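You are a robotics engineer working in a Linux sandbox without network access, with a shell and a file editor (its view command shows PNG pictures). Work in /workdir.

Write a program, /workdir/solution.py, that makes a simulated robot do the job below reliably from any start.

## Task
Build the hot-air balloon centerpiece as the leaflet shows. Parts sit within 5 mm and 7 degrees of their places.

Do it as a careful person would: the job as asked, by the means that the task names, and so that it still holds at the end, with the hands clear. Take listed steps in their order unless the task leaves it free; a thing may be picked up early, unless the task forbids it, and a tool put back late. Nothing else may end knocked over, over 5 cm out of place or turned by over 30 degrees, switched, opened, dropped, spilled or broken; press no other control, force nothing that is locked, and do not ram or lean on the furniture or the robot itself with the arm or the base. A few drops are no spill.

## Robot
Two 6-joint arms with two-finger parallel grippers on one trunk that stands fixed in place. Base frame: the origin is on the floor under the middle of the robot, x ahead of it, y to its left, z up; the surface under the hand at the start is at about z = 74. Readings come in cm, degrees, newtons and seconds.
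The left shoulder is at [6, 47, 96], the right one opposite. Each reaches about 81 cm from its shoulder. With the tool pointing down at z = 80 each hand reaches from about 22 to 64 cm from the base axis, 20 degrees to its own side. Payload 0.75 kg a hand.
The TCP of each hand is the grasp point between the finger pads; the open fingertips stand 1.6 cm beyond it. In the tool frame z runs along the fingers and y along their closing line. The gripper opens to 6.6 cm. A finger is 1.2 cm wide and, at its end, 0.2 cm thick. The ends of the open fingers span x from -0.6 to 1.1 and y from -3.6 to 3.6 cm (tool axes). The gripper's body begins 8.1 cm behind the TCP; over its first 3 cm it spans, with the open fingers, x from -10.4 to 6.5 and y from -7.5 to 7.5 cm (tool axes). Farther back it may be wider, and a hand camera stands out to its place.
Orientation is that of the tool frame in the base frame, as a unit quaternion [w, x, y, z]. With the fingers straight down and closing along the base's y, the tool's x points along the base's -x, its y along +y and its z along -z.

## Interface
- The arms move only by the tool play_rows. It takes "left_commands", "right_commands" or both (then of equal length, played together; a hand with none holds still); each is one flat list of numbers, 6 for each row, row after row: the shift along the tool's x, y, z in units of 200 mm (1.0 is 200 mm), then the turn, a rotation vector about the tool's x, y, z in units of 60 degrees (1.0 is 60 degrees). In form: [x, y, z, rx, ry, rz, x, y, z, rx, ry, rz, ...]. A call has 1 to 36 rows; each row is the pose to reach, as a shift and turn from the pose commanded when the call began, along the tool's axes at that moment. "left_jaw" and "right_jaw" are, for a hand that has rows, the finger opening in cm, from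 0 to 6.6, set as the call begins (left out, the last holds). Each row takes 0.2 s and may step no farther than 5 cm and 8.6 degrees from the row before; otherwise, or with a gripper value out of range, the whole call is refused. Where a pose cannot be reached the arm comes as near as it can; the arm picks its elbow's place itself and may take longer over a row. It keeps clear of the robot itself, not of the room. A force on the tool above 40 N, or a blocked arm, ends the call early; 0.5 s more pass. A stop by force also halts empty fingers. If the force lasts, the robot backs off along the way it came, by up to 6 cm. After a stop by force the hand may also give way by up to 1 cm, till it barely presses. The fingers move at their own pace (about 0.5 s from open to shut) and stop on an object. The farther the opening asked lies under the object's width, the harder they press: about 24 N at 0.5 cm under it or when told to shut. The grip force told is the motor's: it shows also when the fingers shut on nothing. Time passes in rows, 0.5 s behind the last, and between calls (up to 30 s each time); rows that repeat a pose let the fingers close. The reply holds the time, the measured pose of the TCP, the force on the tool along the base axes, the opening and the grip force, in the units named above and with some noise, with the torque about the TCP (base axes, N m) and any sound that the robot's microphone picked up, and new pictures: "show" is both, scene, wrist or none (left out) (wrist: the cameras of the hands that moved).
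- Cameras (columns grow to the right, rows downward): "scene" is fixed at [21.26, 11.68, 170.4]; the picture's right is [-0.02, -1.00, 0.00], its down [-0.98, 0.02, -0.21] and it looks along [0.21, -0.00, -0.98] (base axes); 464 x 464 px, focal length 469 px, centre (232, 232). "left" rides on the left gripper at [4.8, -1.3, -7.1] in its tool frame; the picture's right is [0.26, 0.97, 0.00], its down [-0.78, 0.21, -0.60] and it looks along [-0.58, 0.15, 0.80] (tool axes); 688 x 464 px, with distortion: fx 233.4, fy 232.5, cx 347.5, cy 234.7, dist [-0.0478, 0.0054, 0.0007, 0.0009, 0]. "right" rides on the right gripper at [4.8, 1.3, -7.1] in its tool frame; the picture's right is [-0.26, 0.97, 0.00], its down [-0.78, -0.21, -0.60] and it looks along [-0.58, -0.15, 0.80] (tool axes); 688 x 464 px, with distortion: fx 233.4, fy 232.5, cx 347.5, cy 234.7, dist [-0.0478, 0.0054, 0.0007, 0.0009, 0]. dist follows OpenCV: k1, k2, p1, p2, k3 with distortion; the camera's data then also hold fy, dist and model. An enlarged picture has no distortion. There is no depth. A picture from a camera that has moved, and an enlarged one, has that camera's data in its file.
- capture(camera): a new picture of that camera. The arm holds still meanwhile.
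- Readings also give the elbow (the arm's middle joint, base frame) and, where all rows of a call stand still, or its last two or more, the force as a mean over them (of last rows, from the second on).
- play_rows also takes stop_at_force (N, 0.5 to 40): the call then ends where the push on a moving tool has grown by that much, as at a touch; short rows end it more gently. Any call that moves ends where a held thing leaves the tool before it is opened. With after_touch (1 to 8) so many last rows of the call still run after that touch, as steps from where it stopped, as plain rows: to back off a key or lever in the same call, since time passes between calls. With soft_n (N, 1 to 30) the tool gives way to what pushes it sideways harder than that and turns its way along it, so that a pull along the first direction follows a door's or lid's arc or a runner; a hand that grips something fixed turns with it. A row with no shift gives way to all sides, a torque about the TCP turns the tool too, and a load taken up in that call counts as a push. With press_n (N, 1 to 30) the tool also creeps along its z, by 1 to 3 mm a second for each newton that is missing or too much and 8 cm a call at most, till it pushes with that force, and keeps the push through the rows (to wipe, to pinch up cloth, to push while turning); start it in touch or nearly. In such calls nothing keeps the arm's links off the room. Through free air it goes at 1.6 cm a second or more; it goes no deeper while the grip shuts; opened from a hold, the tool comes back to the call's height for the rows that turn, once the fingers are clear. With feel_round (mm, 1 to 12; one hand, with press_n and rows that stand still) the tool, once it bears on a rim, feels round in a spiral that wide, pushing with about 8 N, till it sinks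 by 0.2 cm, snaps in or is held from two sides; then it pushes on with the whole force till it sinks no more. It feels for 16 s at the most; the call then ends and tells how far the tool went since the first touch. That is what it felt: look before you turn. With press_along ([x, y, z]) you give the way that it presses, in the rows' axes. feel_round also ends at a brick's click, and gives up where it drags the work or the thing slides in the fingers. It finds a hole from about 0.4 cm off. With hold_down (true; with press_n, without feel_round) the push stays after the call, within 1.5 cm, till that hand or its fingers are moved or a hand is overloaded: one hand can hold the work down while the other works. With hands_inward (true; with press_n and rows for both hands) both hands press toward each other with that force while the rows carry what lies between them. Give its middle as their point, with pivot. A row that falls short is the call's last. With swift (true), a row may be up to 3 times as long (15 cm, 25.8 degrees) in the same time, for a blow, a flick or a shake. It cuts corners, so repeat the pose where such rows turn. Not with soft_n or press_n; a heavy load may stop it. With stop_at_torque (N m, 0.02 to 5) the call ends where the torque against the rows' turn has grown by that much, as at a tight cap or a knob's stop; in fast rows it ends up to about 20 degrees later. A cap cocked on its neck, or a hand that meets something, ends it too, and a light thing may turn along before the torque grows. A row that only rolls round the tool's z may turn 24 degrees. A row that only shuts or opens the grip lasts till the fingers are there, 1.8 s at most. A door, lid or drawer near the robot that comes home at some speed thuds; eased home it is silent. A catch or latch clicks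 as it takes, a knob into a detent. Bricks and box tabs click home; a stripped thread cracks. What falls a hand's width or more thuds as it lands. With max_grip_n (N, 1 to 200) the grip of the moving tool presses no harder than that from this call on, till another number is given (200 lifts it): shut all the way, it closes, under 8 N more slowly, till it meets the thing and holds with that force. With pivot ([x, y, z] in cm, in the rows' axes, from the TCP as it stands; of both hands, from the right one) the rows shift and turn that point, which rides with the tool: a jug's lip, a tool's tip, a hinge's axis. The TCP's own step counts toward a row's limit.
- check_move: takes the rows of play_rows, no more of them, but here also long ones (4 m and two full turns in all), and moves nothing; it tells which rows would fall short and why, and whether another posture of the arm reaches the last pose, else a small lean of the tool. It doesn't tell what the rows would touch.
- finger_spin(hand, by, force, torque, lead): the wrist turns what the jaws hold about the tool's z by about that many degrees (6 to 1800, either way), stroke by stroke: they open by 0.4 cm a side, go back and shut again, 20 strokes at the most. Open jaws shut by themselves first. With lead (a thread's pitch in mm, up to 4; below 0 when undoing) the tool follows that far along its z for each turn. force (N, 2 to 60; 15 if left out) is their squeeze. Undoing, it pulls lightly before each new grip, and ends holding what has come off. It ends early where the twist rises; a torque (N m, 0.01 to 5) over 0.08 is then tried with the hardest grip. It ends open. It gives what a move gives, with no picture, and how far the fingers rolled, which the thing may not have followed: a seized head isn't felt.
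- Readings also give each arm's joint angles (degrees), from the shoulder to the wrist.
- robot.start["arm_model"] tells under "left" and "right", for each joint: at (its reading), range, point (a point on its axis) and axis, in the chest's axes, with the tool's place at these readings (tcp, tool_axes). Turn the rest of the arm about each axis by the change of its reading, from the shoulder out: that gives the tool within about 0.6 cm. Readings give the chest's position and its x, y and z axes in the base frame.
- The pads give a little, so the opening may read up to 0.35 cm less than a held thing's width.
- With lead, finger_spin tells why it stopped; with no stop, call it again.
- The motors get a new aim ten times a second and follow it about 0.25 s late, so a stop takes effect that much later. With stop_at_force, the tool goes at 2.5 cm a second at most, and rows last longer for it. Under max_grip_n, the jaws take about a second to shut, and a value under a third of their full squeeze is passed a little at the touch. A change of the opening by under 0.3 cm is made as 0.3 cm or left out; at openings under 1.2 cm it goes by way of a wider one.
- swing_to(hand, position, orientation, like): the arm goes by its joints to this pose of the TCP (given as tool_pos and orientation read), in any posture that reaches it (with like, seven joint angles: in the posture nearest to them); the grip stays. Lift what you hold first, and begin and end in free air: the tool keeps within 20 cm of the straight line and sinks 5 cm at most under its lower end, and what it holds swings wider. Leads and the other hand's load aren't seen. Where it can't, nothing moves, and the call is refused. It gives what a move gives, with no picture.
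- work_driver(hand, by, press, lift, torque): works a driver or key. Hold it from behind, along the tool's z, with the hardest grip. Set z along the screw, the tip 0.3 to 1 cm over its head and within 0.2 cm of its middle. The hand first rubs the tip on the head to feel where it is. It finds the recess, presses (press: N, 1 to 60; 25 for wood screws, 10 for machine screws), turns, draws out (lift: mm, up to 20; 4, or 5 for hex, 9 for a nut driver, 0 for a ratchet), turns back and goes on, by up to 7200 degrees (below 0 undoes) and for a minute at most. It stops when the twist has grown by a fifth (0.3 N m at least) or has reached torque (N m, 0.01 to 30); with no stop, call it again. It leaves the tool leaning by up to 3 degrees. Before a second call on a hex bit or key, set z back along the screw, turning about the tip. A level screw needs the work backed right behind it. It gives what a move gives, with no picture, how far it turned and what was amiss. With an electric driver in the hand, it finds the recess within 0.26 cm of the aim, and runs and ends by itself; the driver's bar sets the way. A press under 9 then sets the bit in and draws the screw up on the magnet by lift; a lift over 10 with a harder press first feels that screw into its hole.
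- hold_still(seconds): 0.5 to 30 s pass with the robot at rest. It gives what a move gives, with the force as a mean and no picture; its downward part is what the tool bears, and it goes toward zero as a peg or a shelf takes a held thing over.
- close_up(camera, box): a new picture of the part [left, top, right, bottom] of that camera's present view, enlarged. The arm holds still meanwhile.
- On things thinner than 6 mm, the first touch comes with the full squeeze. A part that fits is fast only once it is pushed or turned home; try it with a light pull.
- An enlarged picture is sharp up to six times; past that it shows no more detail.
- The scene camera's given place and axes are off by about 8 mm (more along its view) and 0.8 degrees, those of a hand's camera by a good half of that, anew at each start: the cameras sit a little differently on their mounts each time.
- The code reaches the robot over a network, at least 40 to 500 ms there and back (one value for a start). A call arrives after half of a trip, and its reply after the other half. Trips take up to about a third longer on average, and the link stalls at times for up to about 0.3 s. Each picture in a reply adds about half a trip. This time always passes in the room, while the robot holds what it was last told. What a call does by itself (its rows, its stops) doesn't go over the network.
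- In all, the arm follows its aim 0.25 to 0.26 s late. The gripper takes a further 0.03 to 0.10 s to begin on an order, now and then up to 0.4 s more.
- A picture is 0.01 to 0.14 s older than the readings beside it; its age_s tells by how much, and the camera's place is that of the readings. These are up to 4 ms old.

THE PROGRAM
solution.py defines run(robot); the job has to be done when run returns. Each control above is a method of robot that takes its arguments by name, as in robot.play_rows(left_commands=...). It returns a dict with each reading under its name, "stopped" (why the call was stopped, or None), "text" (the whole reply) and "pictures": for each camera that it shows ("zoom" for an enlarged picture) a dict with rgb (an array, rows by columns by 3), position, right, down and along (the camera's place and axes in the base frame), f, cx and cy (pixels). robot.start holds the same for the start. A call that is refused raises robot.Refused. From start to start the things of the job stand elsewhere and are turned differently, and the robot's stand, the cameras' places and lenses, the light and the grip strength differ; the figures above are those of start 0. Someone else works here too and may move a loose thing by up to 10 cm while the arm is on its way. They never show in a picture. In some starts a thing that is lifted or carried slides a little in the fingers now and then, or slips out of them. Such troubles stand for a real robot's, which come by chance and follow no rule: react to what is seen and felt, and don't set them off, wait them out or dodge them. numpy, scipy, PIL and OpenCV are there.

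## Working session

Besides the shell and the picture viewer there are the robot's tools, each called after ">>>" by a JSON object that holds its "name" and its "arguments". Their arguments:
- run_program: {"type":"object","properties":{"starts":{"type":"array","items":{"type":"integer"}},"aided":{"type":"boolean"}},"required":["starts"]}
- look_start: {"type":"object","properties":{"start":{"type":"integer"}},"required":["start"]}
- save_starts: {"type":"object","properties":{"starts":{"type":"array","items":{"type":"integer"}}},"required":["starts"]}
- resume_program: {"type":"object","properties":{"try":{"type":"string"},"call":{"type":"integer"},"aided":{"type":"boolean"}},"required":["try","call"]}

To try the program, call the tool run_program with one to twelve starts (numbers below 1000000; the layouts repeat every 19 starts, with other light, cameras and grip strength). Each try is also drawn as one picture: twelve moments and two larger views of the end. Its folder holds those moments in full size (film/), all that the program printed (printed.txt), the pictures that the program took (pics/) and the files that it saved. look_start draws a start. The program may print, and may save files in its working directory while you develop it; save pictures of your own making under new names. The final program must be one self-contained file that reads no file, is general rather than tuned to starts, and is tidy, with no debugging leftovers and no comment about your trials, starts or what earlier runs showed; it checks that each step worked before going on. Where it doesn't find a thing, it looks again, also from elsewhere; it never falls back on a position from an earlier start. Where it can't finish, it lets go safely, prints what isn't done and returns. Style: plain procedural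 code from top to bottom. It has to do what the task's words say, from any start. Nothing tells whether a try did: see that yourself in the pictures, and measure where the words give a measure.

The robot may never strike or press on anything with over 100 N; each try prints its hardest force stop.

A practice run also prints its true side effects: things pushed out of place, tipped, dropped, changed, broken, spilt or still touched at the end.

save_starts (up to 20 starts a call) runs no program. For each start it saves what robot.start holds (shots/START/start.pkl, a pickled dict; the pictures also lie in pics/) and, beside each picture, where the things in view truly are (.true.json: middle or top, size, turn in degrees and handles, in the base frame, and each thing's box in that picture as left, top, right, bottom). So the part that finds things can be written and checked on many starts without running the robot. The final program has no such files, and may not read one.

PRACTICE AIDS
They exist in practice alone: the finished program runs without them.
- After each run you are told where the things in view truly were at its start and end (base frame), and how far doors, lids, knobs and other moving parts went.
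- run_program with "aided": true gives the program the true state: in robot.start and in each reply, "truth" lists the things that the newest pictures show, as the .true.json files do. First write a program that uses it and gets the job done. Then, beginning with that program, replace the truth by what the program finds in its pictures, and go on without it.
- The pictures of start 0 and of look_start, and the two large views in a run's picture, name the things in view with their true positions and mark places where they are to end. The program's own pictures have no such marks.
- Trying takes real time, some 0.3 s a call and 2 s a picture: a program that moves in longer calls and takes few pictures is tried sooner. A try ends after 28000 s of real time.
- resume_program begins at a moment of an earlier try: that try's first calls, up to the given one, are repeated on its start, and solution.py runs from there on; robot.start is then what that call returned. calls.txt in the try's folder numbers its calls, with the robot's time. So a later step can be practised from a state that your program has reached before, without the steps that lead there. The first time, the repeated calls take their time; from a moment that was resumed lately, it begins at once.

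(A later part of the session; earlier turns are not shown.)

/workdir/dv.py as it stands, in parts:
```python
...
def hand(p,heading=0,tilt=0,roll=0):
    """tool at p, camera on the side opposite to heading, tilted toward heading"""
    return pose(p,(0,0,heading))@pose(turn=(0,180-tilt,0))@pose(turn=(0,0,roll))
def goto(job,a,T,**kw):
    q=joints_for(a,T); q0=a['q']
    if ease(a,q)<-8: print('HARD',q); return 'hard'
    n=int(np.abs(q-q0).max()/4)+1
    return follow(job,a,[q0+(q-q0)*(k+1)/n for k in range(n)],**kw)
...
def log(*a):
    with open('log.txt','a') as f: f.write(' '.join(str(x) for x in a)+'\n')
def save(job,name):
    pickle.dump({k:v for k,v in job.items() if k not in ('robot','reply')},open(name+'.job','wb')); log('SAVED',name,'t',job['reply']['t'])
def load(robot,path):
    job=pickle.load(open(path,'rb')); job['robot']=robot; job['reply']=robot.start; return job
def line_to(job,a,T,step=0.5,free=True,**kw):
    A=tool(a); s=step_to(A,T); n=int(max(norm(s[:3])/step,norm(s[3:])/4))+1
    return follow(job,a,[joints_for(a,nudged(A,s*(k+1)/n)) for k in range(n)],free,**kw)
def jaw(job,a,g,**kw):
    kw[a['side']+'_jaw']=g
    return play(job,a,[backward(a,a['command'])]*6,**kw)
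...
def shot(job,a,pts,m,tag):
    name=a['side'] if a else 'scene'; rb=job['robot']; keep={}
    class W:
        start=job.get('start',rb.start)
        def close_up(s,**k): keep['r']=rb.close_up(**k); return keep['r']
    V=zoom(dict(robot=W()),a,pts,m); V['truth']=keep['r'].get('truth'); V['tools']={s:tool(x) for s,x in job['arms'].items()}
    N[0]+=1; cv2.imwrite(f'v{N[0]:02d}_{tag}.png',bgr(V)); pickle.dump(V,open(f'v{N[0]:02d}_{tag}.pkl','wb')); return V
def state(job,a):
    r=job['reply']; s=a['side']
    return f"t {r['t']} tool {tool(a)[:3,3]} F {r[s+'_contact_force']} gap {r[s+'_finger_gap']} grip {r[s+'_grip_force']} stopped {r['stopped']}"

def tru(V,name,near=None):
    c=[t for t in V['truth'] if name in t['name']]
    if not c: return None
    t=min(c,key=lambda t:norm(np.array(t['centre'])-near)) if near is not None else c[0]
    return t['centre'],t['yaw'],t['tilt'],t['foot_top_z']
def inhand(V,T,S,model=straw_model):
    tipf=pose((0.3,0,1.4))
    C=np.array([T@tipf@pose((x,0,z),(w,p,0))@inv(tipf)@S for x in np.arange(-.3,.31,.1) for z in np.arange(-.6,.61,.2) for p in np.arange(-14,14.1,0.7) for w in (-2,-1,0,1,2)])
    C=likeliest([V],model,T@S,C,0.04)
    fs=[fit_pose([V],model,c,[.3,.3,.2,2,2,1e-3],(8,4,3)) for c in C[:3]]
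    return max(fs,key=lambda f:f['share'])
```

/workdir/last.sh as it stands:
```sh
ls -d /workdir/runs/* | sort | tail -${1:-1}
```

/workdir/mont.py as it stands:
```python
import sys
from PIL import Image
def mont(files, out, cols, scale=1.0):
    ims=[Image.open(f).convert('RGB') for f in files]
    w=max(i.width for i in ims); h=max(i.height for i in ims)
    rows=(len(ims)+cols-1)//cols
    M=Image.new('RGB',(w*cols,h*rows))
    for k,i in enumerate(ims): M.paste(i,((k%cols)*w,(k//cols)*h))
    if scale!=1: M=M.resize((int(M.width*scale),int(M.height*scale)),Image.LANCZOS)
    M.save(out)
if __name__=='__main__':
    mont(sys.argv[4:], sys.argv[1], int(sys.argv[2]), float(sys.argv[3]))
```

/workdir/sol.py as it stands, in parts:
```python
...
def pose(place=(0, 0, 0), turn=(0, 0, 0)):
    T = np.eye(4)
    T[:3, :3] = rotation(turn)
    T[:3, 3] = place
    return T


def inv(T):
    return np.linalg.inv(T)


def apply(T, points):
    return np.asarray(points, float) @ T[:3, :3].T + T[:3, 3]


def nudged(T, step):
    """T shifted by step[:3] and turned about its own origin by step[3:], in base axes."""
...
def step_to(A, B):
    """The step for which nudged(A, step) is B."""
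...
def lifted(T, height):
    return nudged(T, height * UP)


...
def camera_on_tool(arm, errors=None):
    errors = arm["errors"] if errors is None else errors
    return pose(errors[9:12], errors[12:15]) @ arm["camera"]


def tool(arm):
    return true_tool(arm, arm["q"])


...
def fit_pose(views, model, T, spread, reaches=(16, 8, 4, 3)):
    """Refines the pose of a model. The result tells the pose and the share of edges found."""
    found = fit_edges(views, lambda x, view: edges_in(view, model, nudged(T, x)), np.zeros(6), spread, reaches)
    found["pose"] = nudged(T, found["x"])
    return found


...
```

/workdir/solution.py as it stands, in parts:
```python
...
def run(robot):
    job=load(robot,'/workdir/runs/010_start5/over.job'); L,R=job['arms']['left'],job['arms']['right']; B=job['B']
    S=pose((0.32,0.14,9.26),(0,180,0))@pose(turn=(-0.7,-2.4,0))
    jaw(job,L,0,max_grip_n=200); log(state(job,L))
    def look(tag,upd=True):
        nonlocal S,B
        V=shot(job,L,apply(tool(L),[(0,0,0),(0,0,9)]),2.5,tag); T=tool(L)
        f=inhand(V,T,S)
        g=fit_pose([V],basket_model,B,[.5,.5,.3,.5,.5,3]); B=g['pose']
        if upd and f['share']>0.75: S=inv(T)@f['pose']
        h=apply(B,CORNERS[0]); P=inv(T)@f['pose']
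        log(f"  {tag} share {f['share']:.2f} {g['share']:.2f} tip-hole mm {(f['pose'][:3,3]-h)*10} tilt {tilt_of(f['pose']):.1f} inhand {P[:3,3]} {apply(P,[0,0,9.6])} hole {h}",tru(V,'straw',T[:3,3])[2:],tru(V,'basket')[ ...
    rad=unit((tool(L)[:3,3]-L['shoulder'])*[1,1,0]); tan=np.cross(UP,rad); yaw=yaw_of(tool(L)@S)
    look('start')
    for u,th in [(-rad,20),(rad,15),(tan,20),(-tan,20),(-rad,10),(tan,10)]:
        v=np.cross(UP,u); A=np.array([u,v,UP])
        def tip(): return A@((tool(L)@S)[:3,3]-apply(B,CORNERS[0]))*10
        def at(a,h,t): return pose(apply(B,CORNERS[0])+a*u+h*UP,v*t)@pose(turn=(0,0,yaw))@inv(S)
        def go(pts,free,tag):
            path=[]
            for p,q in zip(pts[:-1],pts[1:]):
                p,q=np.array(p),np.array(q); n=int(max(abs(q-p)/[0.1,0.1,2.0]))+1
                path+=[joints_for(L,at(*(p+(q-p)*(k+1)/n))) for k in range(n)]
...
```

```bash
cd /workdir; d=$(sh last.sh); cut -c1-260 $d/log.txt; python3 mont.py tmp/a.png 4 0.6 $d/v*swept.png $d/v*in.png
```

```text
t 154.6 tool [35.53  5.93 88.56] F [0.0, 0.1, 0.1] gap 0.85 grip 33.0 stopped None
  start share 0.42 0.40 tip-hole mm [14.25 -7.89 12.44] tilt 13.3 inhand [-1.26  0.19  9.31] [ 0.93  0.24 -0.04] hole [35.31  6.18 78.02] (3, [79.3, 89.0]) ([35.8, 3.2, 76.0], -99.0)
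TRIAL [-0.58  0.81  0.  ] 20
    hover aim [-3.    5.21 20.  ] tip [-2.89 -0.72  6.77] tilt 20.1 F [-0.57  0.41 -0.1 ] None
  hover share 0.45 0.47 tip-hole mm [ 9.76 -8.28  3.9 ] tilt 24.2 inhand [-0.49  0.12  9.86] [0.63 0.28 0.33] hole [35.31  6.18 78.05] (20, [78.5, 88.0]) ([35.8, 3.2, 76.0], -99.0)
    dip aim [-2.5  0.  20. ] tip [-2.54 -1.05 -1.39] tilt 19.9 F [-4.18 -1.18  2.5 ] None
    sweep aim [ 2.  -2.5 20. ] tip [-0.33 -0.8  -1.58] tilt 20.5 F [-4.34 -0.21  0.3 ] None
  swept share 0.45 0.36 tip-hole mm [14.93 -8.42  1.66] tilt 30.4 inhand [-1.32  0.18  9.51] [0.82 0.26 0.15] hole [35.3   6.17 78.01] (20, [77.7, 87.2]) ([35.8, 3.2, 76.0], -99.0)
    half aim [ 1.5 -4.  10. ] tip [ 2.54 -0.86 -5.73] tilt 9.8 F [ 0.35 -0.37  0.6 ] None
    upright aim [ 0.5 -8.   0. ] tip [ 2.8  -0.76 -9.2 ] tilt 0.4 F [ 6.64  0.15 -0.2 ] None
    down aim [  0. -22.   0.] tip [  0.8   -0.36 -22.74] tilt 0.3 F [ 0.21 -0.4   0.6 ] None
  in share 0.44 0.40 tip-hole mm [  3.8   -1.58 -16.59] tilt 0.7 inhand [-0.08  0.15  8.66] [ 0.4   0.18 -0.93] hole [35.27  6.11 78.03] (1, [75.8, 85.4]) ([35.8, 3.1, 76.0], -99.0)
  out share 0.67 0.40 tip-hole mm [ 2.08 -1.36  1.93] tilt 0.5 inhand [-0.04  0.05  9.8 ] [0.42 0.16 0.21] hole [35.16  6.18 78.02] (1, [78.8, 88.4]) ([35.7, 3.2, 76.0], -99.0)
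TRIAL [ 0.58 -0.81 -0.  ] 15
    hover aim [-3.    4.79 15.  ] tip [-3.95 -0.02  1.26] tilt 15.5 F [-6.66 -0.01 -0.9 ] None
  hover share 0.44 0.38 tip-hole mm [-0.1  -1.11  5.74] tilt 15.1 inhand [-0.02 -0.    8.65] [ 0.38  0.28 -0.94] hole [35.22  6.11 78.02] (14, [77.9, 87.5]) ([35.7, 3.2, 76.0], -99.0)
    again aim [-3.    4.79 15.  ] tip [-1.26  1.11  6.1 ] tilt 14.7 F [ 4.66 -0.03  0.1 ] None
    again aim [-3.    4.79 15.  ] tip [-3.66  0.02  3.12] tilt 15.2 F [ 6.23 -1.28  0.1 ] None
    dip aim [-2.5  0.  15. ] tip [-3.82  1.29 -0.87] tilt 15.4 F [6.56 0.21 2.4 ] None
    sweep aim [ 2.  -2.5 15. ] tip [5.15 0.17 8.47] tilt 13.8 F [ 0.13 -0.34  6.1 ] None
  swept share 0.41 0.08 tip-hole mm [16.21 -6.52 -6.15] tilt 6.2 inhand [-1.64  0.18  9.69] [0.74 0.31 0.39] hole [35.18  5.91 78.02] (15, [77.3, 86.9]) ([35.8, 3.1, 76.0], -99.0)
    half aim [ 1.5 -4.   7.5] tip [ 0.41  1.49 29.99] tilt 13.6 F [12.6   0.05 14.6 ] None
    upright aim [ 0.5 -8.   0. ] tip [-1.22  1.04 28.37] tilt 14.0 F [ 8.15 -0.32 14.  ] None
  in share 0.65 0.42 tip-hole mm [-1.5   0.67 25.48] tilt 13.0 inhand [-0.03  0.06  9.46] [ 0.58  0.13 -0.12] hole [35.53  5.77 78.01] (12, [80.7, 90.3]) ([36.1, 2.7, 76.0], -99.0)
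  out share 0.53 0.55 tip-hole mm [-5.83  5.7  35.95] tilt 15.2 inhand [-0.12  0.04  8.68] [ 0.41  0.22 -0.9 ] hole [35.5   5.75 77.99] (14, [81.0, 90.6]) ([36.1, 2.7, 76.0], -99.0)
TRIAL [ 0.81  0.58 -0.  ] 20
    hover aim [-3.    5.21 20.  ] tip [-8.37 19.57 44.88] tilt 21.7 F [-1.29  3.51  3.4 ] stopped in row 5 (left hand): the arm was blocked; the commanded pose is now the measured one
  hover share 0.49 0.49 tip-hole mm [-16.47   7.17  38.5 ] tilt 19.9 inhand [-0.34  0.06  9.43] [ 0.45  0.21 -0.14] hole [35.5   5.79 77.97] (20, [82.0, 91.4]) ([36.1, 2.7, 76.0], -99.0)
    again aim [-3.    5.21 20.  ] tip [-13.69  19.05  49.69] tilt 24.2 F [-3.47  7.67  4.2 ] stopped in row 3 (left hand): the arm was blocked; the commanded pose is now the measured one
    again aim [-3.    5.21 20.  ] tip [-16.48  20.13  52.96] tilt 26.8 F [-2.44 14.07  3.3 ] stopped in row 4 (left hand): the arm was blocked; the commanded pose is now the measured one
    again aim [-3.    5.21 20.  ] tip [-18.77  19.75  55.06] tilt 27.6 F [-1.27  1.65  3.8 ] stopped in row 3 (left hand): the arm was blocked; the commanded pose is now the measured one
    again aim [-3.    5.21 20.  ] tip [-23.57  21.42  55.25] tilt 28.8 F [ 0.01 -0.5   2.2 ] stopped in row 3 (left hand): the arm was blocked; the commanded pose is now the measured one
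    dip aim [-2.5  0.  20. ] tip [-26.4   18.12  61.29] tilt 29.2 F [-1.75  8.53  5.3 ] stopped in row 4 (left hand): the arm was blocked; the commanded pose is now the measured one
    sweep aim [ 2.  -2.5 20. ] tip [-26.56  13.21  56.9 ] tilt 28.9 F [-0.29  0.45  3.9 ] stopped in row 3 (left hand): the arm was blocked; the commanded pose is now the measured one
  swept share 0.54 0.44 tip-hole mm [-28.47  -9.58  54.03] tilt 29.2 inhand [-0.07  0.04  9.49] [ 0.37  0.22 -0.1 ] hole [35.4   5.78 78.02] (27, [83.4, 92.5]) ([36.1, 2.7, 76.0], -99.0)
    half aim [ 1.5 -4.  10. ] tip [-22.28  10.29  54.83] tilt 27.9 F [-2.36  6.99  3.7 ] stopped in row 4 (left hand): the arm was blocked; the commanded pose is now the measured one
    upright aim [ 0.5 -8.   0. ] tip [-18.89   2.1   48.45] tilt 21.4 F [-0.7  -0.11  6.4 ] stopped in row 4 (left hand): the arm was blocked; the commanded pose is now the measured one
  in share 0.51 0.58 tip-hole mm [-14.62  -7.86  39.85] tilt 20.6 inhand [-0.36  0.06  9.43] [ 0.49  0.19 -0.13] hole [35.44  5.72 78.03] (21, [82.1, 91.5]) ([36.1, 2.7, 76.0], -99.0)
  out share 0.43 0.44 tip-hole mm [-18.86  -5.97  40.61] tilt 15.0 inhand [-1.54  0.17  9.5 ] [0.88 0.26 0.21] hole [35.47  5.8  78.  ] (24, [82.8, 92.1]) ([36.1, 2.7, 76.0], -99.0)
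TRIAL [-0.81 -0.58  0.  ] 20
    hover aim [-3.    5.21 20.  ] tip [ -0.17 -21.05  37.44] tilt 19.5 F [-0.95 28.65 14.  ] None
  hover share 0.47 0.57 tip-hole mm [ 3.14 10.49 30.99] tilt 15.7 inhand [-1.53  0.17  9.49] [0.81 0.3  0.18] hole [35.54  5.72 78.  ] (19, [81.5, 90.9]) ([36.1, 2.7, 76.0], -99.0)
    again aim [-3.    5.21 20.  ] tip [ -0.23 -22.04  37.58] tilt 19.6 F [-0.32 29.18 14.3 ] None
```

```bash
cd /workdir; d=$(sh last.sh); python3 mont.py tmp/a.png 3 0.8 $d/v01*.png $d/v03*.png $d/v04*.png $d/v05*.png $d/v08*.png $(ls $d/film/*.png | tail -2 | head -1)
```

```text
(no output)
```

View /workdir/tmp/a.png

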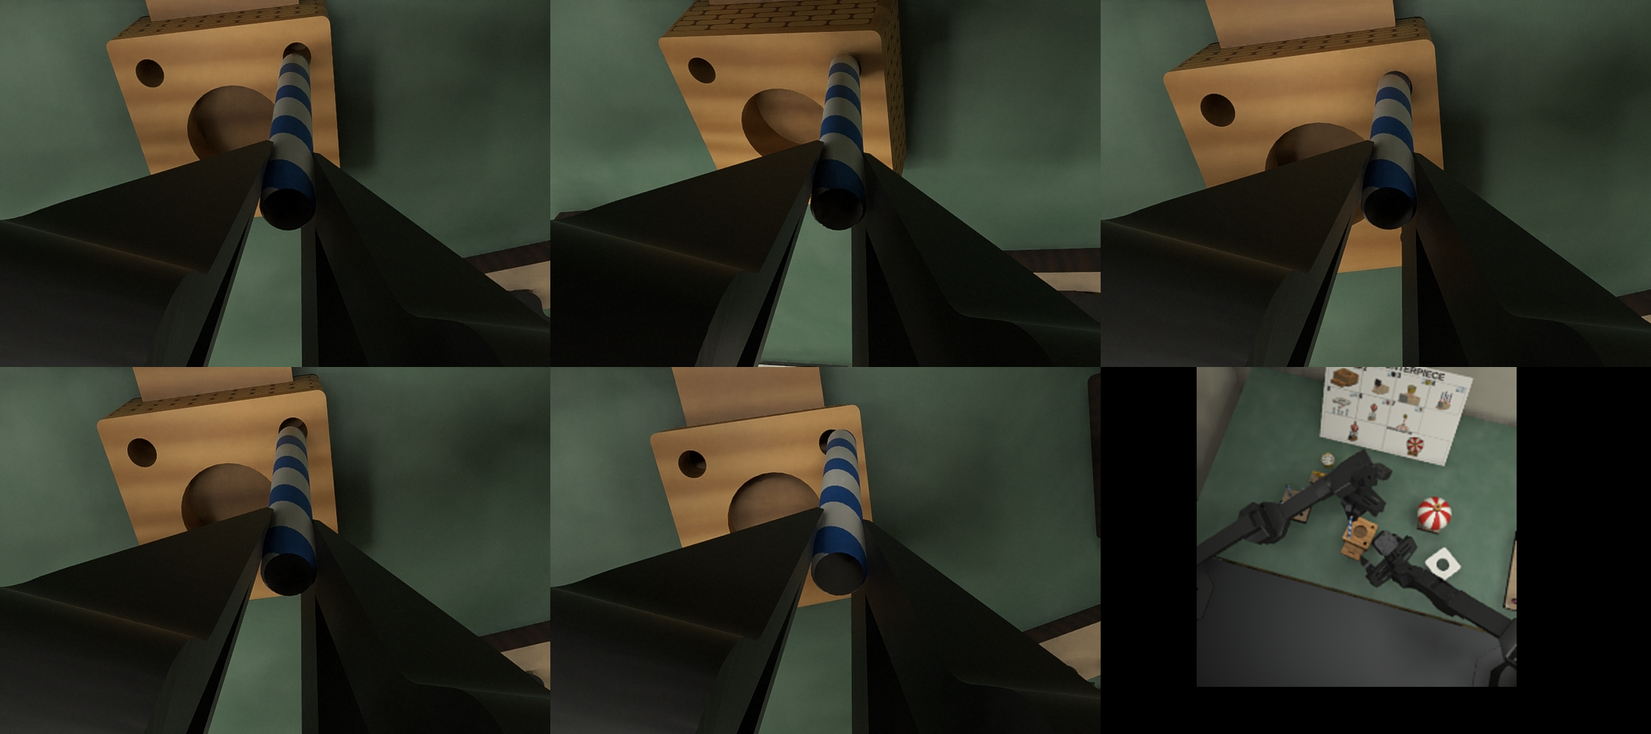

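```bash
cd /workdir && python3 - <<'E'
s=open('dv.py').read()
i=s.index('def inhand')
s=s[:i]+'''def inhand(V,T,S,model=straw_model):
    tipf=pose((0.3,0,1.4))
    C=[T@tipf@pose((x,0,0),(0,p,0))@inv(tipf)@S for x,p in ((0,0),(0,2.5),(0,-2.5),(.15,0),(-.15,0),(0,5),(0,-5))]; best=None
    for c in C:
        f=fit_pose([V],model,c,[.3,.3,.2,2,2,1e-3],(12,8,4,3))
        if best is None or f['share']>best['share']: best=f
        if best['share']>0.85: break
    return best
'''
open('dv.py','w').write(s)
s=open('solution.py').read()
s=s.replace("    jaw(job,L,0,max_grip_n=200);","    goto(job,R,hand((30,-30,104)))\n    jaw(job,L,0,max_grip_n=20);")
s=s.replace("[(-rad,20),(rad,15),(tan,20),(-tan,20),(-rad,10),(tan,10)]","[(-rad,20),(tan,20),(-tan,15),(-rad,12),(tan,12),(-rad,8),(-rad,15),(tan,8)]")
open('solution.py','w').write(s)
E
```

```text
(no output)
```

>>> {"name": "resume_program", "arguments": {"try": "runs/010_start5", "call": 53, "aided": true}}

```text
start 5: the program ran to its end; ended at 371 s after 113 calls; force stops 0; side effects: balloon straw is still touched; picture: runs/014_start5/film.png
truly, at the start (base frame, cm): wooden balloon basket middle [35.8, 3.2, 76.0], turned -99.0 degrees; yellow mint cup middle [58.8, 18.6, 75.7], turned 1.0 degrees; wide blue straw middle [38.9, 26.6, 79.4], turned -90.0 degrees; wide blue straw middle [44.1, 26.6, 79.4], turned -90.0 degrees; wide blue straw middle [38.9, 21.4, 79.4], turned -90.0 degrees; wide blue straw middle [44.1, 21.4, 79.4], turned -90.0 degrees; white balloon collar middle [35.2, -24.0, 74.9], turned -129.0 degrees; striped paper balloon middle [48.0, -17.5, 81.3], turned -90.0 degrees; gold star topper middle [52.5, 19.8, 77.4], turned -90.0 degrees; small chalkboard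 middle [52.5, 13.2, 77.9], turned -90.0 degrees
truly, at the end (base frame, cm): wooden balloon basket middle [35.8, 3.2, 76.0], turned -99.0 degrees; yellow mint cup middle [58.8, 18.6, 75.7], turned 1.0 degrees; wide blue straw middle [38.9, 26.6, 79.4], turned -90.0 degrees; wide blue straw middle [44.1, 26.6, 79.4], turned -90.0 degrees; wide blue straw middle [35.3, 6.1, 84.2], turned -76.0 degrees; wide blue straw middle [44.1, 21.4, 79.4], turned -90.0 degrees; white balloon collar middle [35.2, -24.0, 74.9], turned -129.0 degrees; striped paper balloon middle [48.0, -17.5, 81.3], turned -90.0 degrees; gold star topper middle [52.5, 19.8, 77.4], turned -90.0 degrees; small chalkboard middle [52.5, 13.2, 77.9], turned -90.0 degrees; pink cart wheel middle [29.5, -49.3, 79.1], turned -90.0 degrees; white cart upright middle [48.0, -50.0, 81.7], turned -90.0 degrees; white scalloped rail middle [35.5, -54.5, 76.5], turned -90.0 degrees; white scalloped rail middle [41.5, -54.5, 76.5], turned -90.0 degrees; pink cart wheel middle [29.5, -59.7, 79.1], turned -90.0 degrees; leaflet middle [77.1, 3.2, 87.3], turned -89.0 degrees
```

```bash
cd /workdir; d=$(sh last.sh); cut -c1-210 $d/log.txt | grep -v '^  swept\|^  in ' | sed 's/hole \[.*\] (\([0-9]*\), /(\1, /; s/ None//; s/   */ /g'
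```

```text
t 160.3 tool [35.53 5.93 88.55] F [-0.4, 0.1, 0.2] gap 0.87 grip 21.8 stopped
 start share 0.90 0.41 tip-hole mm [ 0.1 -0.88 12.69] tilt 2.7 inhand [0.32 0.09 9.27] [ 0.72 0.03 -0.32] (3, [79.3, 88.9]) ([35.8, 3.2, 76.0], -99.0)
TRIAL [-0.58 0.81 0. ] 20
 hover aim [-3. 5.21 20. ] tip [-3.62 -0.07 7.5 ] tilt 20.3 F [-0.21 1.26 -0.3 ]
 hover share 0.95 0.45 tip-hole mm [ 1.95 -3.56 8.22] tilt 20.3 inhand [0.33 0.08 9.27] [ 0.73 0.03 -0.32] (20, [78.6, 88.1]) ([35.8, 3.2, 76.0], -99.0)
 dip aim [-2.5 0. 20. ] tip [-2.43 -1.01 -0.09] tilt 20.0 F [-1.08 0.04 -0.6 ]
 sweep aim [ 2. -2.5 20. ] tip [ 0.6 -0.15 -1.87] tilt 20.2 F [-1.5 -0.89 -0.1 ]
 half aim [ 1.5 -4. 10. ] tip [ 3.21 -0.23 -4.79] tilt 9.8 F [1.67 0.27 0.1 ]
 upright aim [ 0.5 -8. 0. ] tip [ 3.12 0.21 -9.8 ] tilt 0.7 F [ 6.02 -0.02 -0.9 ]
 down aim [ 0. -22. 0.] tip [ -0.07 0.09 -21.74] tilt 0.1 F [-0.89 0.64 1.1 ]
 out share 0.91 0.40 tip-hole mm [ 1.2 -1.13 8.57] tilt 1.4 inhand [0.04 0.03 9.26] [ 0.77 0.04 -0.31] (1, [78.9, 88.5]) ([35.8, 3.2, 76.0], -99.0)
TRIAL [ 0.81 0.58 -0. ] 20
 hover aim [-3. 5.21 20. ] tip [-3.09 -2.01 4.42] tilt 20.1 F [ 2.11 -4.6 -0.5 ]
 hover share 0.91 0.39 tip-hole mm [-1.24 -4.07 4.46] tilt 20.0 inhand [0.05 0.04 9.25] [ 0.78 0.04 -0.32] (20, [78.2, 87.7]) ([35.8, 3.2, 76.0], -99.0)
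 again aim [-3. 5.21 20. ] tip [-4.53 0.36 2.82] tilt 20.3 F [-0.43 -2.65 0.5 ]
 again aim [-3. 5.21 20. ] tip [-2.94 2.26 3.05] tilt 20.0 F [-1.38 0.99 -1. ]
 again aim [-3. 5.21 20. ] tip [-2.81 0.07 4.32] tilt 20.0 F [ 0.48 -2.07 -0.5 ]
 dip aim [-2.5 0. 20. ] tip [-2.54 -0.4 0.67] tilt 20.1 F [ 1.92 -5.2 -0.6 ]
 sweep aim [ 2. -2.5 20. ] tip [ 0.35 0.81 -0.87] tilt 20.1 F [-1.21 1.74 -0.4 ]
 half aim [ 1.5 -4. 10. ] tip [ 1.24 -0.8 -4.1 ] tilt 10.0 F [ 1.14 -4.76 0.2 ]
 upright aim [ 0.5 -8. 0. ] tip [ 1.41 -0.61 -7.04] tilt 0.2 F [ 1.33 0.65 -1.2 ]
 down aim [ 0. -22. 0.] tip [ 1.28 -0.78 -19.27] tilt 0.0 F [-0.63 -2.75 0.5 ]
 out share 0.87 0.40 tip-hole mm [ 0.53 -0.14 12.67] tilt 0.6 inhand [0.11 0.02 9.25] [ 0.77 0.04 -0.32] (1, [79.3, 88.9]) ([35.8, 3.2, 76.0], -99.0)
TRIAL [-0.81 -0.58 0. ] 15
 hover aim [-3. 4.79 15. ] tip [-2.78 0.94 5.44] tilt 15.0 F [0.6 5.11 1. ]
 hover share 0.92 0.40 tip-hole mm [ 2.8 -0.13 5.57] tilt 15.0 inhand [0.1 0.02 9.27] [ 0.76 0.05 -0.31] (15, [78.4, 88.1]) ([35.8, 3.2, 76.0], -99.0)
 again aim [-3. 4.79 15. ] tip [-3.24 -2.12 5.15] tilt 15.1 F [-0.48 -1.01 -0.3 ]
 again aim [-3. 4.79 15. ] tip [-2.88 -0.68 5.03] tilt 15.1 F [-0.53 -6.39 -0.6 ]
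 dip aim [-2.5 0. 15. ] tip [-1.92 -0.35 0.01] tilt 14.8 F [ 0.25 1.55 -0.1 ]
 sweep aim [ 2. -2.5 15. ] tip [ 0.3 -0.01 -1.78] tilt 14.9 F [-0.95 -3.38 0.1 ]
 half aim [ 1.5 -4. 7.5] tip [ 0.04 -0.28 -5.34] tilt 7.5 F [ 0.06 -0.78 -0.3 ]
 upright aim [ 0.5 -8. 0. ] tip [ 0.17 1.5 -6.7 ] tilt 0.2 F [0.11 2.38 1.2 ]
 down aim [ 0. -22. 0.] tip [ -0.35 1.15 -22.24] tilt 0.3 F [ 0.21 0.46 -1.6 ]
 out share 0.88 0.41 tip-hole mm [ 1.13 -0.47 12.42] tilt 0.7 inhand [ 0.04 -0.02 9.26] [ 0.79 0.05 -0.31] (1, [79.3, 88.9]) ([35.8, 3.1, 76.0], -99.0)
TRIAL [-0.58 0.81 0. ] 12
 hover aim [-3. 4.54 12. ] tip [-2.36 0.28 6.74] tilt 11.9 F [ 3.12 0.22 -0.2 ]
 hover share 0.87 0.40 tip-hole mm [ 1.19 -2.8 7.07] tilt 11.9 inhand [ 0.04 -0. 9.27] [ 0.78 0.05 -0.3 ] (12, [78.6, 88.3]) ([35.8, 3.1, 76.0], -99.0)
 dip aim [-2.5 0. 12. ] tip [-3.72 -0.43 1.36] tilt 12.4 F [ 2.56 -0.73 -1.1 ]
 sweep aim [ 2. -2.5 12. ] tip [-0.41 -0.42 -1.87] tilt 12.5 F [-4.31 -0.35 -0.1 ]
 half aim [ 1.5 -4. 6. ] tip [ 1.81 -0.25 -5.89] tilt 6.2 F [ 0.02 -0.14 -0.6 ]
 upright aim [ 0.5 -8. 0. ] tip [ 1.53 -0.2 -7.69] tilt 0.1 F [ 5.93 -0.32 -1. ]
 down aim [ 0. -22. 0.] tip [ -0.14 -0.34 -21.51] tilt 0.2 F [0.92 0.08 0.4 ]
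 out share 0.88 0.41 tip-hole mm [ 1.1 -0.75 10.51] tilt 0.2 inhand [0.03 0.02 9.27] [ 0.78 0.05 -0.3 ] (0, [79.1, 88.7]) ([35.8, 3.1, 76.0], -99.0)
TRIAL [ 0.81 0.58 -0. ] 12
 hover aim [-3. 4.54 12. ] tip [-1.32 -2.04 4.97] tilt 11.9 F [ 0.77 -1.66 0. ]
 hover share 0.90 0.39 tip-hole mm [-0.08 -3.15 4.84] tilt 11.8 inhand [0.03 0.03 9.27] [ 0.78 0.05 -0.3 ] (12, [78.4, 88.1]) ([35.8, 3.1, 76.0], -99.0)
 again aim [-3. 4.54 12. ] tip [-2.55 0.76 3.85] tilt 12.1 F [-0.28 -0.91 -0.7 ]
 again aim [-3. 4.54 12. ] tip [-2.32 0.86 3.96] tilt 11.9 F [-0.49 0.35 -0.3 ]
 again aim [-3. 4.54 12. ] tip [-2.87 -1.97 4.8 ] tilt 12.0 F [ 0.65 -2.69 0.5 ]
 again aim [-3. 4.54 12. ] tip [-3.11 1.14 5.02] tilt 12.0 F [-0.63 0.33 0.4 ]
 dip aim [-2.5 0. 12. ] tip [-2.87 -0.28 -0.4 ] tilt 12.0 F [-0.41 1.65 0.1 ]
 sweep aim [ 2. -2.5 12. ] tip [-1.76 -1. -0.52] tilt 12.0 F [-0.34 -1.85 2.9 ]
 half aim [ 1.5 -4. 6. ] tip [-0.11 -2.17 -1.3 ] tilt 6.1 F [-0.27 -0.55 1.3 ]
 upright aim [ 0.5 -8. 0. ] tip [ 0.21 -3.21 -1.23] tilt 0.8 F [ 0.78 -2.16 4.2 ]
 out share 0.88 0.39 tip-hole mm [-1.33 -1.02 13.18] tilt 1.7 inhand [0.39 0.02 9.27] [ 0.73 0.05 -0.32] (2, [79.4, 89.0]) ([35.8, 3.1, 76.0], -99.0)
TRIAL [-0.58 0.81 0. ] 8
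 hover aim [-3. 4.2 8. ] tip [-4.31 0.69 5.06] tilt 8.3 F [-3.04 0.22 -1.1 ]
 hover share 0.86 0.42 tip-hole mm [ 1.88 -4.74 5.64] tilt 8.4 inhand [0.38 0.02 9.27] [ 0.73 0.05 -0.32] (8, [78.5, 88.2]) ([35.8, 3.1, 76.0], -99.0)
 again aim [-3. 4.2 8. ] tip [-2.89 0.38 5.04] tilt 8.0 F [-1.9 1.12 0. ]
 dip aim [-2.5 0. 8. ] tip [-3.34 -0.42 -0.19] tilt 8.0 F [-4.41 -0.65 0.9 ]
 sweep aim [ 2. -2.5 8. ] tip [-0.07 -0.11 -1.52] tilt 8.2 F [-4.55 -0.67 0.3 ]
 half aim [ 1.5 -4. 4. ] tip [ 1.87 -0.53 -3.93] tilt 3.9 F [-0.34 -0.13 -0.7 ]
 upright aim [ 0.5 -8. 0. ] tip [ 1.94 0.25 -10.12] tilt 0.4 F [-4.48 -0.23 -1.2 ]
 down aim [ 0. -22. 0.] tip [ 1. -0.34 -22.35] tilt 0.3 F [ 1.79 -0.42 -0.1 ]
 out share 0.91 0.39 tip-hole mm [-0.02 -0.7 12.02] tilt 1.2 inhand [ 0.12 -0.01 9.27] [ 0.77 0.05 -0.31] (1, [79.3, 88.9]) ([35.8, 3.2, 76.0], -99.0)
TRIAL [-0.58 0.81 0. ] 15
 hover aim [-3. 4.79 15. ] tip [-4.73 -0.39 6.48] tilt 15.3 F [-1.94 -0.82 0.5 ]
 hover share 0.90 0.42 tip-hole mm [ 2.87 -4.44 7.15] tilt 15.4 inhand [ 0.12 -0. 9.26] [ 0.78 0.05 -0.32] (15, [78.6, 88.2]) ([35.8, 3.2, 76.0], -99.0)
 again aim [-3. 4.79 15. ] tip [-0.97 0.06 4.05] tilt 14.8 F [-0.75 -0.7 0.1 ]
 again aim [-3. 4.79 15. ] tip [-0.63 0.13 4.02] tilt 14.7 F [ 2.05 0.62 -1.3 ]
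 again aim [-3. 4.79 15. ] tip [-3.48 -0.56 3.38] tilt 15.1 F [ 0.52 -0.99 -0.2 ]
 dip aim [-2.5 0. 15. ] tip [-3.8 -0.48 -0.02] tilt 15.1 F [-2.38 0.11 -0.6 ]
 sweep aim [ 2. -2.5 15. ] tip [ 0.16 -0.51 -0.79] tilt 15.2 F [-2.76 -0.24 -0.5 ]
 half aim [ 1.5 -4. 7.5] tip [ 0.65 -0.79 -2.63] tilt 7.7 F [-0.27 -0.55 -0.2 ]
 upright aim [ 0.5 -8. 0. ] tip [ 1.06 0.06 -8.84] tilt 0.3 F [-0.01 -0.36 -0.4 ]
 down aim [ 0. -22. 0.] tip [ -0.53 -0.42 -22.04] tilt 0.1 F [ 2.04 0.26 -0.2 ]
 out share 0.86 0.40 tip-hole mm [-0.32 -0.79 11.88] tilt 0.5 inhand [0.1 0.06 9.26] [ 0.78 0.04 -0.32] (0, [79.2, 88.9]) ([35.8, 3.2, 76.0], -99.0)
TRIAL [ 0.81 0.58 -0. ] 8
 hover aim [-3. 4.2 8. ] tip [-3.23 -0.41 4.08] tilt 8.0 F [-0.28 2.17 -0.7 ]
 hover share 0.90 0.40 tip-hole mm [-2.62 -2.97 3.87] tilt 8.1 inhand [0.11 0.06 9.26] [ 0.78 0.04 -0.32] (8, [78.4, 88.0]) ([35.8, 3.2, 76.0], -99.0)
 again aim [-3. 4.2 8. ] tip [-3.13 -1.1 2.66] tilt 8.0 F [ 0.01 -1.36 0.4 ]
 again aim [-3. 4.2 8. ] tip [-3.2 -0.21 3.16] tilt 8.0 F [ 0.13 -5.64 0.2 ]
 dip aim [-2.5 0. 8. ] tip [-2.84 -0.55 1.94] tilt 8.0 F [-0.03 -2.44 0.3 ]
 sweep aim [ 2. -2.5 8. ] tip [-0.26 -0.07 -1.23] tilt 8.1 F [ 0.18 -2.84 1. ]
 half aim [ 1.5 -4. 4. ] tip [ 0.9 0.58 -2.63] tilt 4.0 F [ 0.82 -1.94 0.7 ]
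 upright aim [ 0.5 -8. 0. ] tip [ 1.25 -0.34 -5.44] tilt 0.1 F [ 0.18 -1.12 -0.1 ]
 down aim [ 0. -22. 0.] tip [ 1.19 1.52 -20.37] tilt 0.3 F [ 0.32 4.21 -1.3 ]
 out share 0.86 0.40 tip-hole mm [ 0.86 -0.01 13.07] tilt 0.6 inhand [-0.01 0.01 9.26] [ 0.79 0.05 -0.3 ] (1, [79.4, 89.0]) ([35.8, 3.2, 76.0], -99.0)
```

```bash
cd /workdir && cat > solution.py <<'E'
import sys; sys.path.insert(0,'/workdir')
from dv import *
def run(robot):
    job=load(robot,'/workdir/runs/010_start5/cal.job'); L,R=job['arms']['left'],job['arms']['right']; B=job['B']
    def settle(a,T):
        line_to(job,a,T); line_to(job,a,T); log('  err',step_to(T,tool(a)))
    def cam_at(a,c,head,tilt,d):
        T=hand(c,head,tilt+35); C=camera_on_tool(a)
        return nudged(T,c-apply(T@C,[0,-0.15*d,d]))
    for name,p,dz in (('chalk',(52.5,13.2,81.1),0.9),('star',(52.5,19.8,80.2),0.7)):
        G=hand(np.array(p)+[0,0,-dz],-90)@pose((-0.3,0,0))
        goto(job,L,lifted(G,12),left_jaw=2.2); settle(L,lifted(G,3.5)); shot(job,L,apply(tool(L),[(0,0,0),(0,0,9)]),3,name+'_above'); settle(L,G)
        jaw(job,L,0,max_grip_n=20); log(state(job,L)); V=shot(job,L,apply(tool(L),[(0,0,0),(0,0,6)]),3,name+'_shut'); log(tru(V,name))
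        G0=tool(L)
        line_to(job,L,lifted(G0,12),free=False); goto(job,L,hand((40,8,92),-150)); V=shot(job,L,apply(tool(L),[(0,0,0),(0,0,6)]),3,name+'_up'); log(tru(V,name),tool(L))
        c=apply(tool(L),[0.3,0,3])
        goto(job,R,hand(c,80,65)@pose((-2,0,-17))); shot(job,R,[c],4,name+'_face'); shot(job,R,[apply(tool(L),[0.3,0,5])],1,name+'_tab')
        goto(job,L,hand((40,8,92),-100)); c=apply(tool(L),[0.3,0,3]); shot(job,R,[c],4,name+'_edge')
        goto(job,R,hand((30,-30,104)))
        goto(job,L,lifted(G0,12)); settle(L,lifted(G0,3)); line_to(job,L,G0,0.2,free=False); log(state(job,L)); jaw(job,L,2.2); line_to(job,L,lifted(G0,12)); V=shot(job,L,[p],5,name+'_back'); log(tru(V,name))
    goto(job,L,hand((30,30,104)))
    C=pose((35.2,-24,75.8),(0,0,-129+180))
    G=C@hand((0,2.93,0.35))@pose((-0.3,0,0))
    goto(job,R,lifted(G,12),right_jaw=4.0); settle(R,lifted(G,3.5)); shot(job,R,[C[:3,3]],6,'collar_above'); settle(R,G)
    jaw(job,R,0,max_grip_n=25); log(state(job,R)); G0=tool(R); V=shot(job,R,[C[:3,3]],6,'collar_shut'); log(tru(V,'collar'))
    line_to(job,R,lifted(G0,12),free=False); V=shot(job,R,[apply(tool(R),[0.3,-2.9,0.3])],6,'collar_up'); log(tru(V,'collar'))
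    goto(job,R,hand((32,-8,94),90,75)); c=apply(tool(R),[0.3,-2.9,1.5])
    goto(job,L,hand(c,-90,50)@pose((-3,0,-15))); V=shot(job,L,[c],6,'collar_under'); log(tru(V,'collar'))
    goto(job,R,hand((32,-8,94),90,40)); c=apply(tool(R),[0.3,-2.9,1.5]); shot(job,L,[c],6,'collar_under')
    goto(job,L,hand((30,30,104)))
    goto(job,R,lifted(G0,12)); settle(R,lifted(G0,2)); line_to(job,R,G0,0.2,free=False); jaw(job,R,4.0); line_to(job,R,lifted(G0,12)); goto(job,R,hand((38,-22,100),30))
    G=hand((48,-17.5,86.7),35,15)@pose((-0.3,0,-1.55))
    goto(job,R,G@pose((0,0,-5)),right_jaw=4.0); settle(R,G@pose((0,0,-3))); shot(job,R,[(48,-17.5,86)],5,'balloon_above'); settle(R,G)
    jaw(job,R,0,max_grip_n=25); log(state(job,R)); G0=tool(R); V=shot(job,R,[(48,-17.5,86)],5,'balloon_shut'); log(tru(V,'balloon ') or tru(V,'paper'))
    line_to(job,R,lifted(G0,9),free=False); V=shot(job,R,[(48,-17.5,92)],7,'balloon_up'); log(tru(V,'paper'))
    goto(job,R,hand((36,-6,101),50,15)); c=apply(tool(R),[0.3,0,1.55])-[0,0,11]
    goto(job,L,hand(c,-75,65)@pose((-2,0,-17))); V=shot(job,L,[c,c+[0,0,12]],4,'balloon_side'); log(tru(V,'paper')); shot(job,L,[c],2.5,'balloon_neck')
    save(job,'end')
E
grep -n . runs/010_start5/calls.txt | sed -n 34,40p
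```

```text
34:34 113.5 s play_rows
35:35 113.7 s close_up
36:36 116.5 s play_rows
37:37 116.8 s close_up
38:38 120.8 s play_rows
39:39 121.0 s close_up
40:40 124.8 s play_rows
```

>>> {"name": "resume_program", "arguments": {"try": "runs/010_start5", "call": 37, "aided": true}}

```text
start 5: the program ran to its end; ended at 363 s after 88 calls; force stops 0; side effects: balloon top is still touched; picture: runs/015_start5/film.png
truly, at the start (base frame, cm): wooden balloon basket middle [35.8, 3.2, 76.0], turned -99.0 degrees; yellow mint cup middle [58.8, 18.6, 75.7], turned 1.0 degrees; wide blue straw middle [38.9, 26.6, 79.4], turned -90.0 degrees; wide blue straw middle [44.1, 26.6, 79.4], turned -90.0 degrees; wide blue straw middle [38.9, 21.4, 79.4], turned -90.0 degrees; wide blue straw middle [44.1, 21.4, 79.4], turned -90.0 degrees; white balloon collar middle [35.2, -24.0, 74.9], turned -129.0 degrees; striped paper balloon middle [48.0, -17.5, 81.3], turned -90.0 degrees; gold star topper middle [52.5, 19.8, 77.4], turned -90.0 degrees; small chalkboard middle [52.5, 13.2, 77.9], turned -90.0 degrees
truly, at the end (base frame, cm): wooden balloon basket middle [35.8, 3.2, 76.0], turned -99.0 degrees; yellow mint cup middle [58.8, 18.6, 75.7], turned 1.0 degrees; wide blue straw middle [38.9, 26.6, 79.4], turned -90.0 degrees; wide blue straw middle [44.1, 26.6, 79.4], turned -90.0 degrees; wide blue straw middle [38.9, 21.4, 79.4], turned -90.0 degrees; wide blue straw middle [44.1, 21.4, 79.4], turned -90.0 degrees; white balloon collar middle [34.8, -24.0, 74.9], turned -129.0 degrees; striped paper balloon middle [36.0, -5.8, 93.2], turned -68.0 degrees; gold star topper middle [52.0, 30.6, 75.3], turned -97.0 degrees; small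 chalkboard middle [52.5, 14.1, 78.3], turned -92.0 degrees
HARD [  35.47   17.23  124.76  112.71   59.3  -143.29]
HARD [  43.97    4.71  128.24  114.57   32.67 -136.1 ]
```

```bash
cd /workdir; d=$(sh last.sh); cut -c1-210 $d/log.txt; python3 mont.py tmp/a.png 4 0.62 $(ls $d/v*.png | head -14);  python3 mont.py tmp/b.png 4 0.62 $(ls $d/v*.png | tail -n +15)
```

```text
  err [-0.23  0.16 -0.15  0.15  0.43  0.17]
  err [-0.07  0.02  0.12  0.    0.24  0.05]
t 135.0 tool [52.55 12.86 80.35] F [2.9, -2.0, 0.0] gap 0.3 grip 20.7 stopped None
([52.5, 13.2, 77.9], -90.0, 0, [74.7, 81.1])
([40.0, 8.4, 89.2], -150.0, 0, [85.9, 92.4]) [[ 0.86  0.5  -0.   39.64]
 [ 0.5  -0.86  0.01  8.13]
 [ 0.   -0.01 -1.   91.62]
 [ 0.    0.    0.    1.  ]]
  err [-0.17  0.1  -0.01  0.25  0.37  0.16]
t 186.0 tool [52.64 12.63 81.31] F [2.3, -1.4, 8.8] gap 0.3 grip 20.7 stopped None
([52.5, 14.1, 78.3], -92.0, 22, [74.4, 82.3])
  err [-0.05 -0.03  0.56 -0.34 -0.33 -0.02]
  err [ 0.09 -0.05 -0.04 -0.06 -0.04  0.17]
t 212.3 tool [52.56 19.47 79.46] F [1.5, -0.8, 1.0] gap 0.62 grip 30.1 stopped None
([52.5, 20.1, 77.4], -90.0, 8, [74.4, 80.4])
([40.4, 8.2, 89.6], -151.0, 7, [86.5, 92.6]) [[ 0.87  0.5   0.   39.69]
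 [ 0.5  -0.87  0.    7.84]
 [ 0.01 -0.   -1.   91.64]
 [ 0.    0.    0.    1.  ]]
  err [-0.05 -0.07  0.14 -0.27  0.03  0.01]
t 261.7 tool [52.64 19.16 80.51] F [-1.8, 0.7, 9.8] gap 0.62 grip 31.3 stopped None
([52.0, 30.6, 75.3], -97.0, 72, [72.7, 77.8])
  err [-0.01  0.21  0.03  0.2  -0.24  0.09]
  err [ 0.08  0.12 -0.03  0.19 -0.04  0.16]
t 293.6 tool [ 33.19 -21.81  76.11] F [1.7, 0.7, -0.2] gap 2.05 grip 22.8 stopped None
([34.9, -23.9, 75.0], -130.0, 0, [74.1, 75.9])
([34.9, -24.0, 86.7], -130.0, 0, [85.8, 87.7])
([35.6, -25.2, 86.7], -132.0, 1, [85.7, 87.7])
  err [-0.06 -0.    0.03 -0.07 -0.09 -0.12]
  err [ 0.01 -0.01  0.01  0.01 -0.07 -0.  ]
  err [ 0.    0.03  0.04 -0.01  0.12 -0.03]
t 353.6 tool [ 47.97 -17.46  88.33] F [1.5, 1.4, 1.2] gap 1.31 grip 24.3 stopped None
([35.8, 3.2, 76.0], -99.0, 0, [74.0, 78.0])
([48.0, -17.5, 89.7], -84.0, 0, [83.0, 96.3])
([36.0, -5.8, 93.1], -68.0, 1, [86.5, 99.8])
SAVED end t 361.9
```

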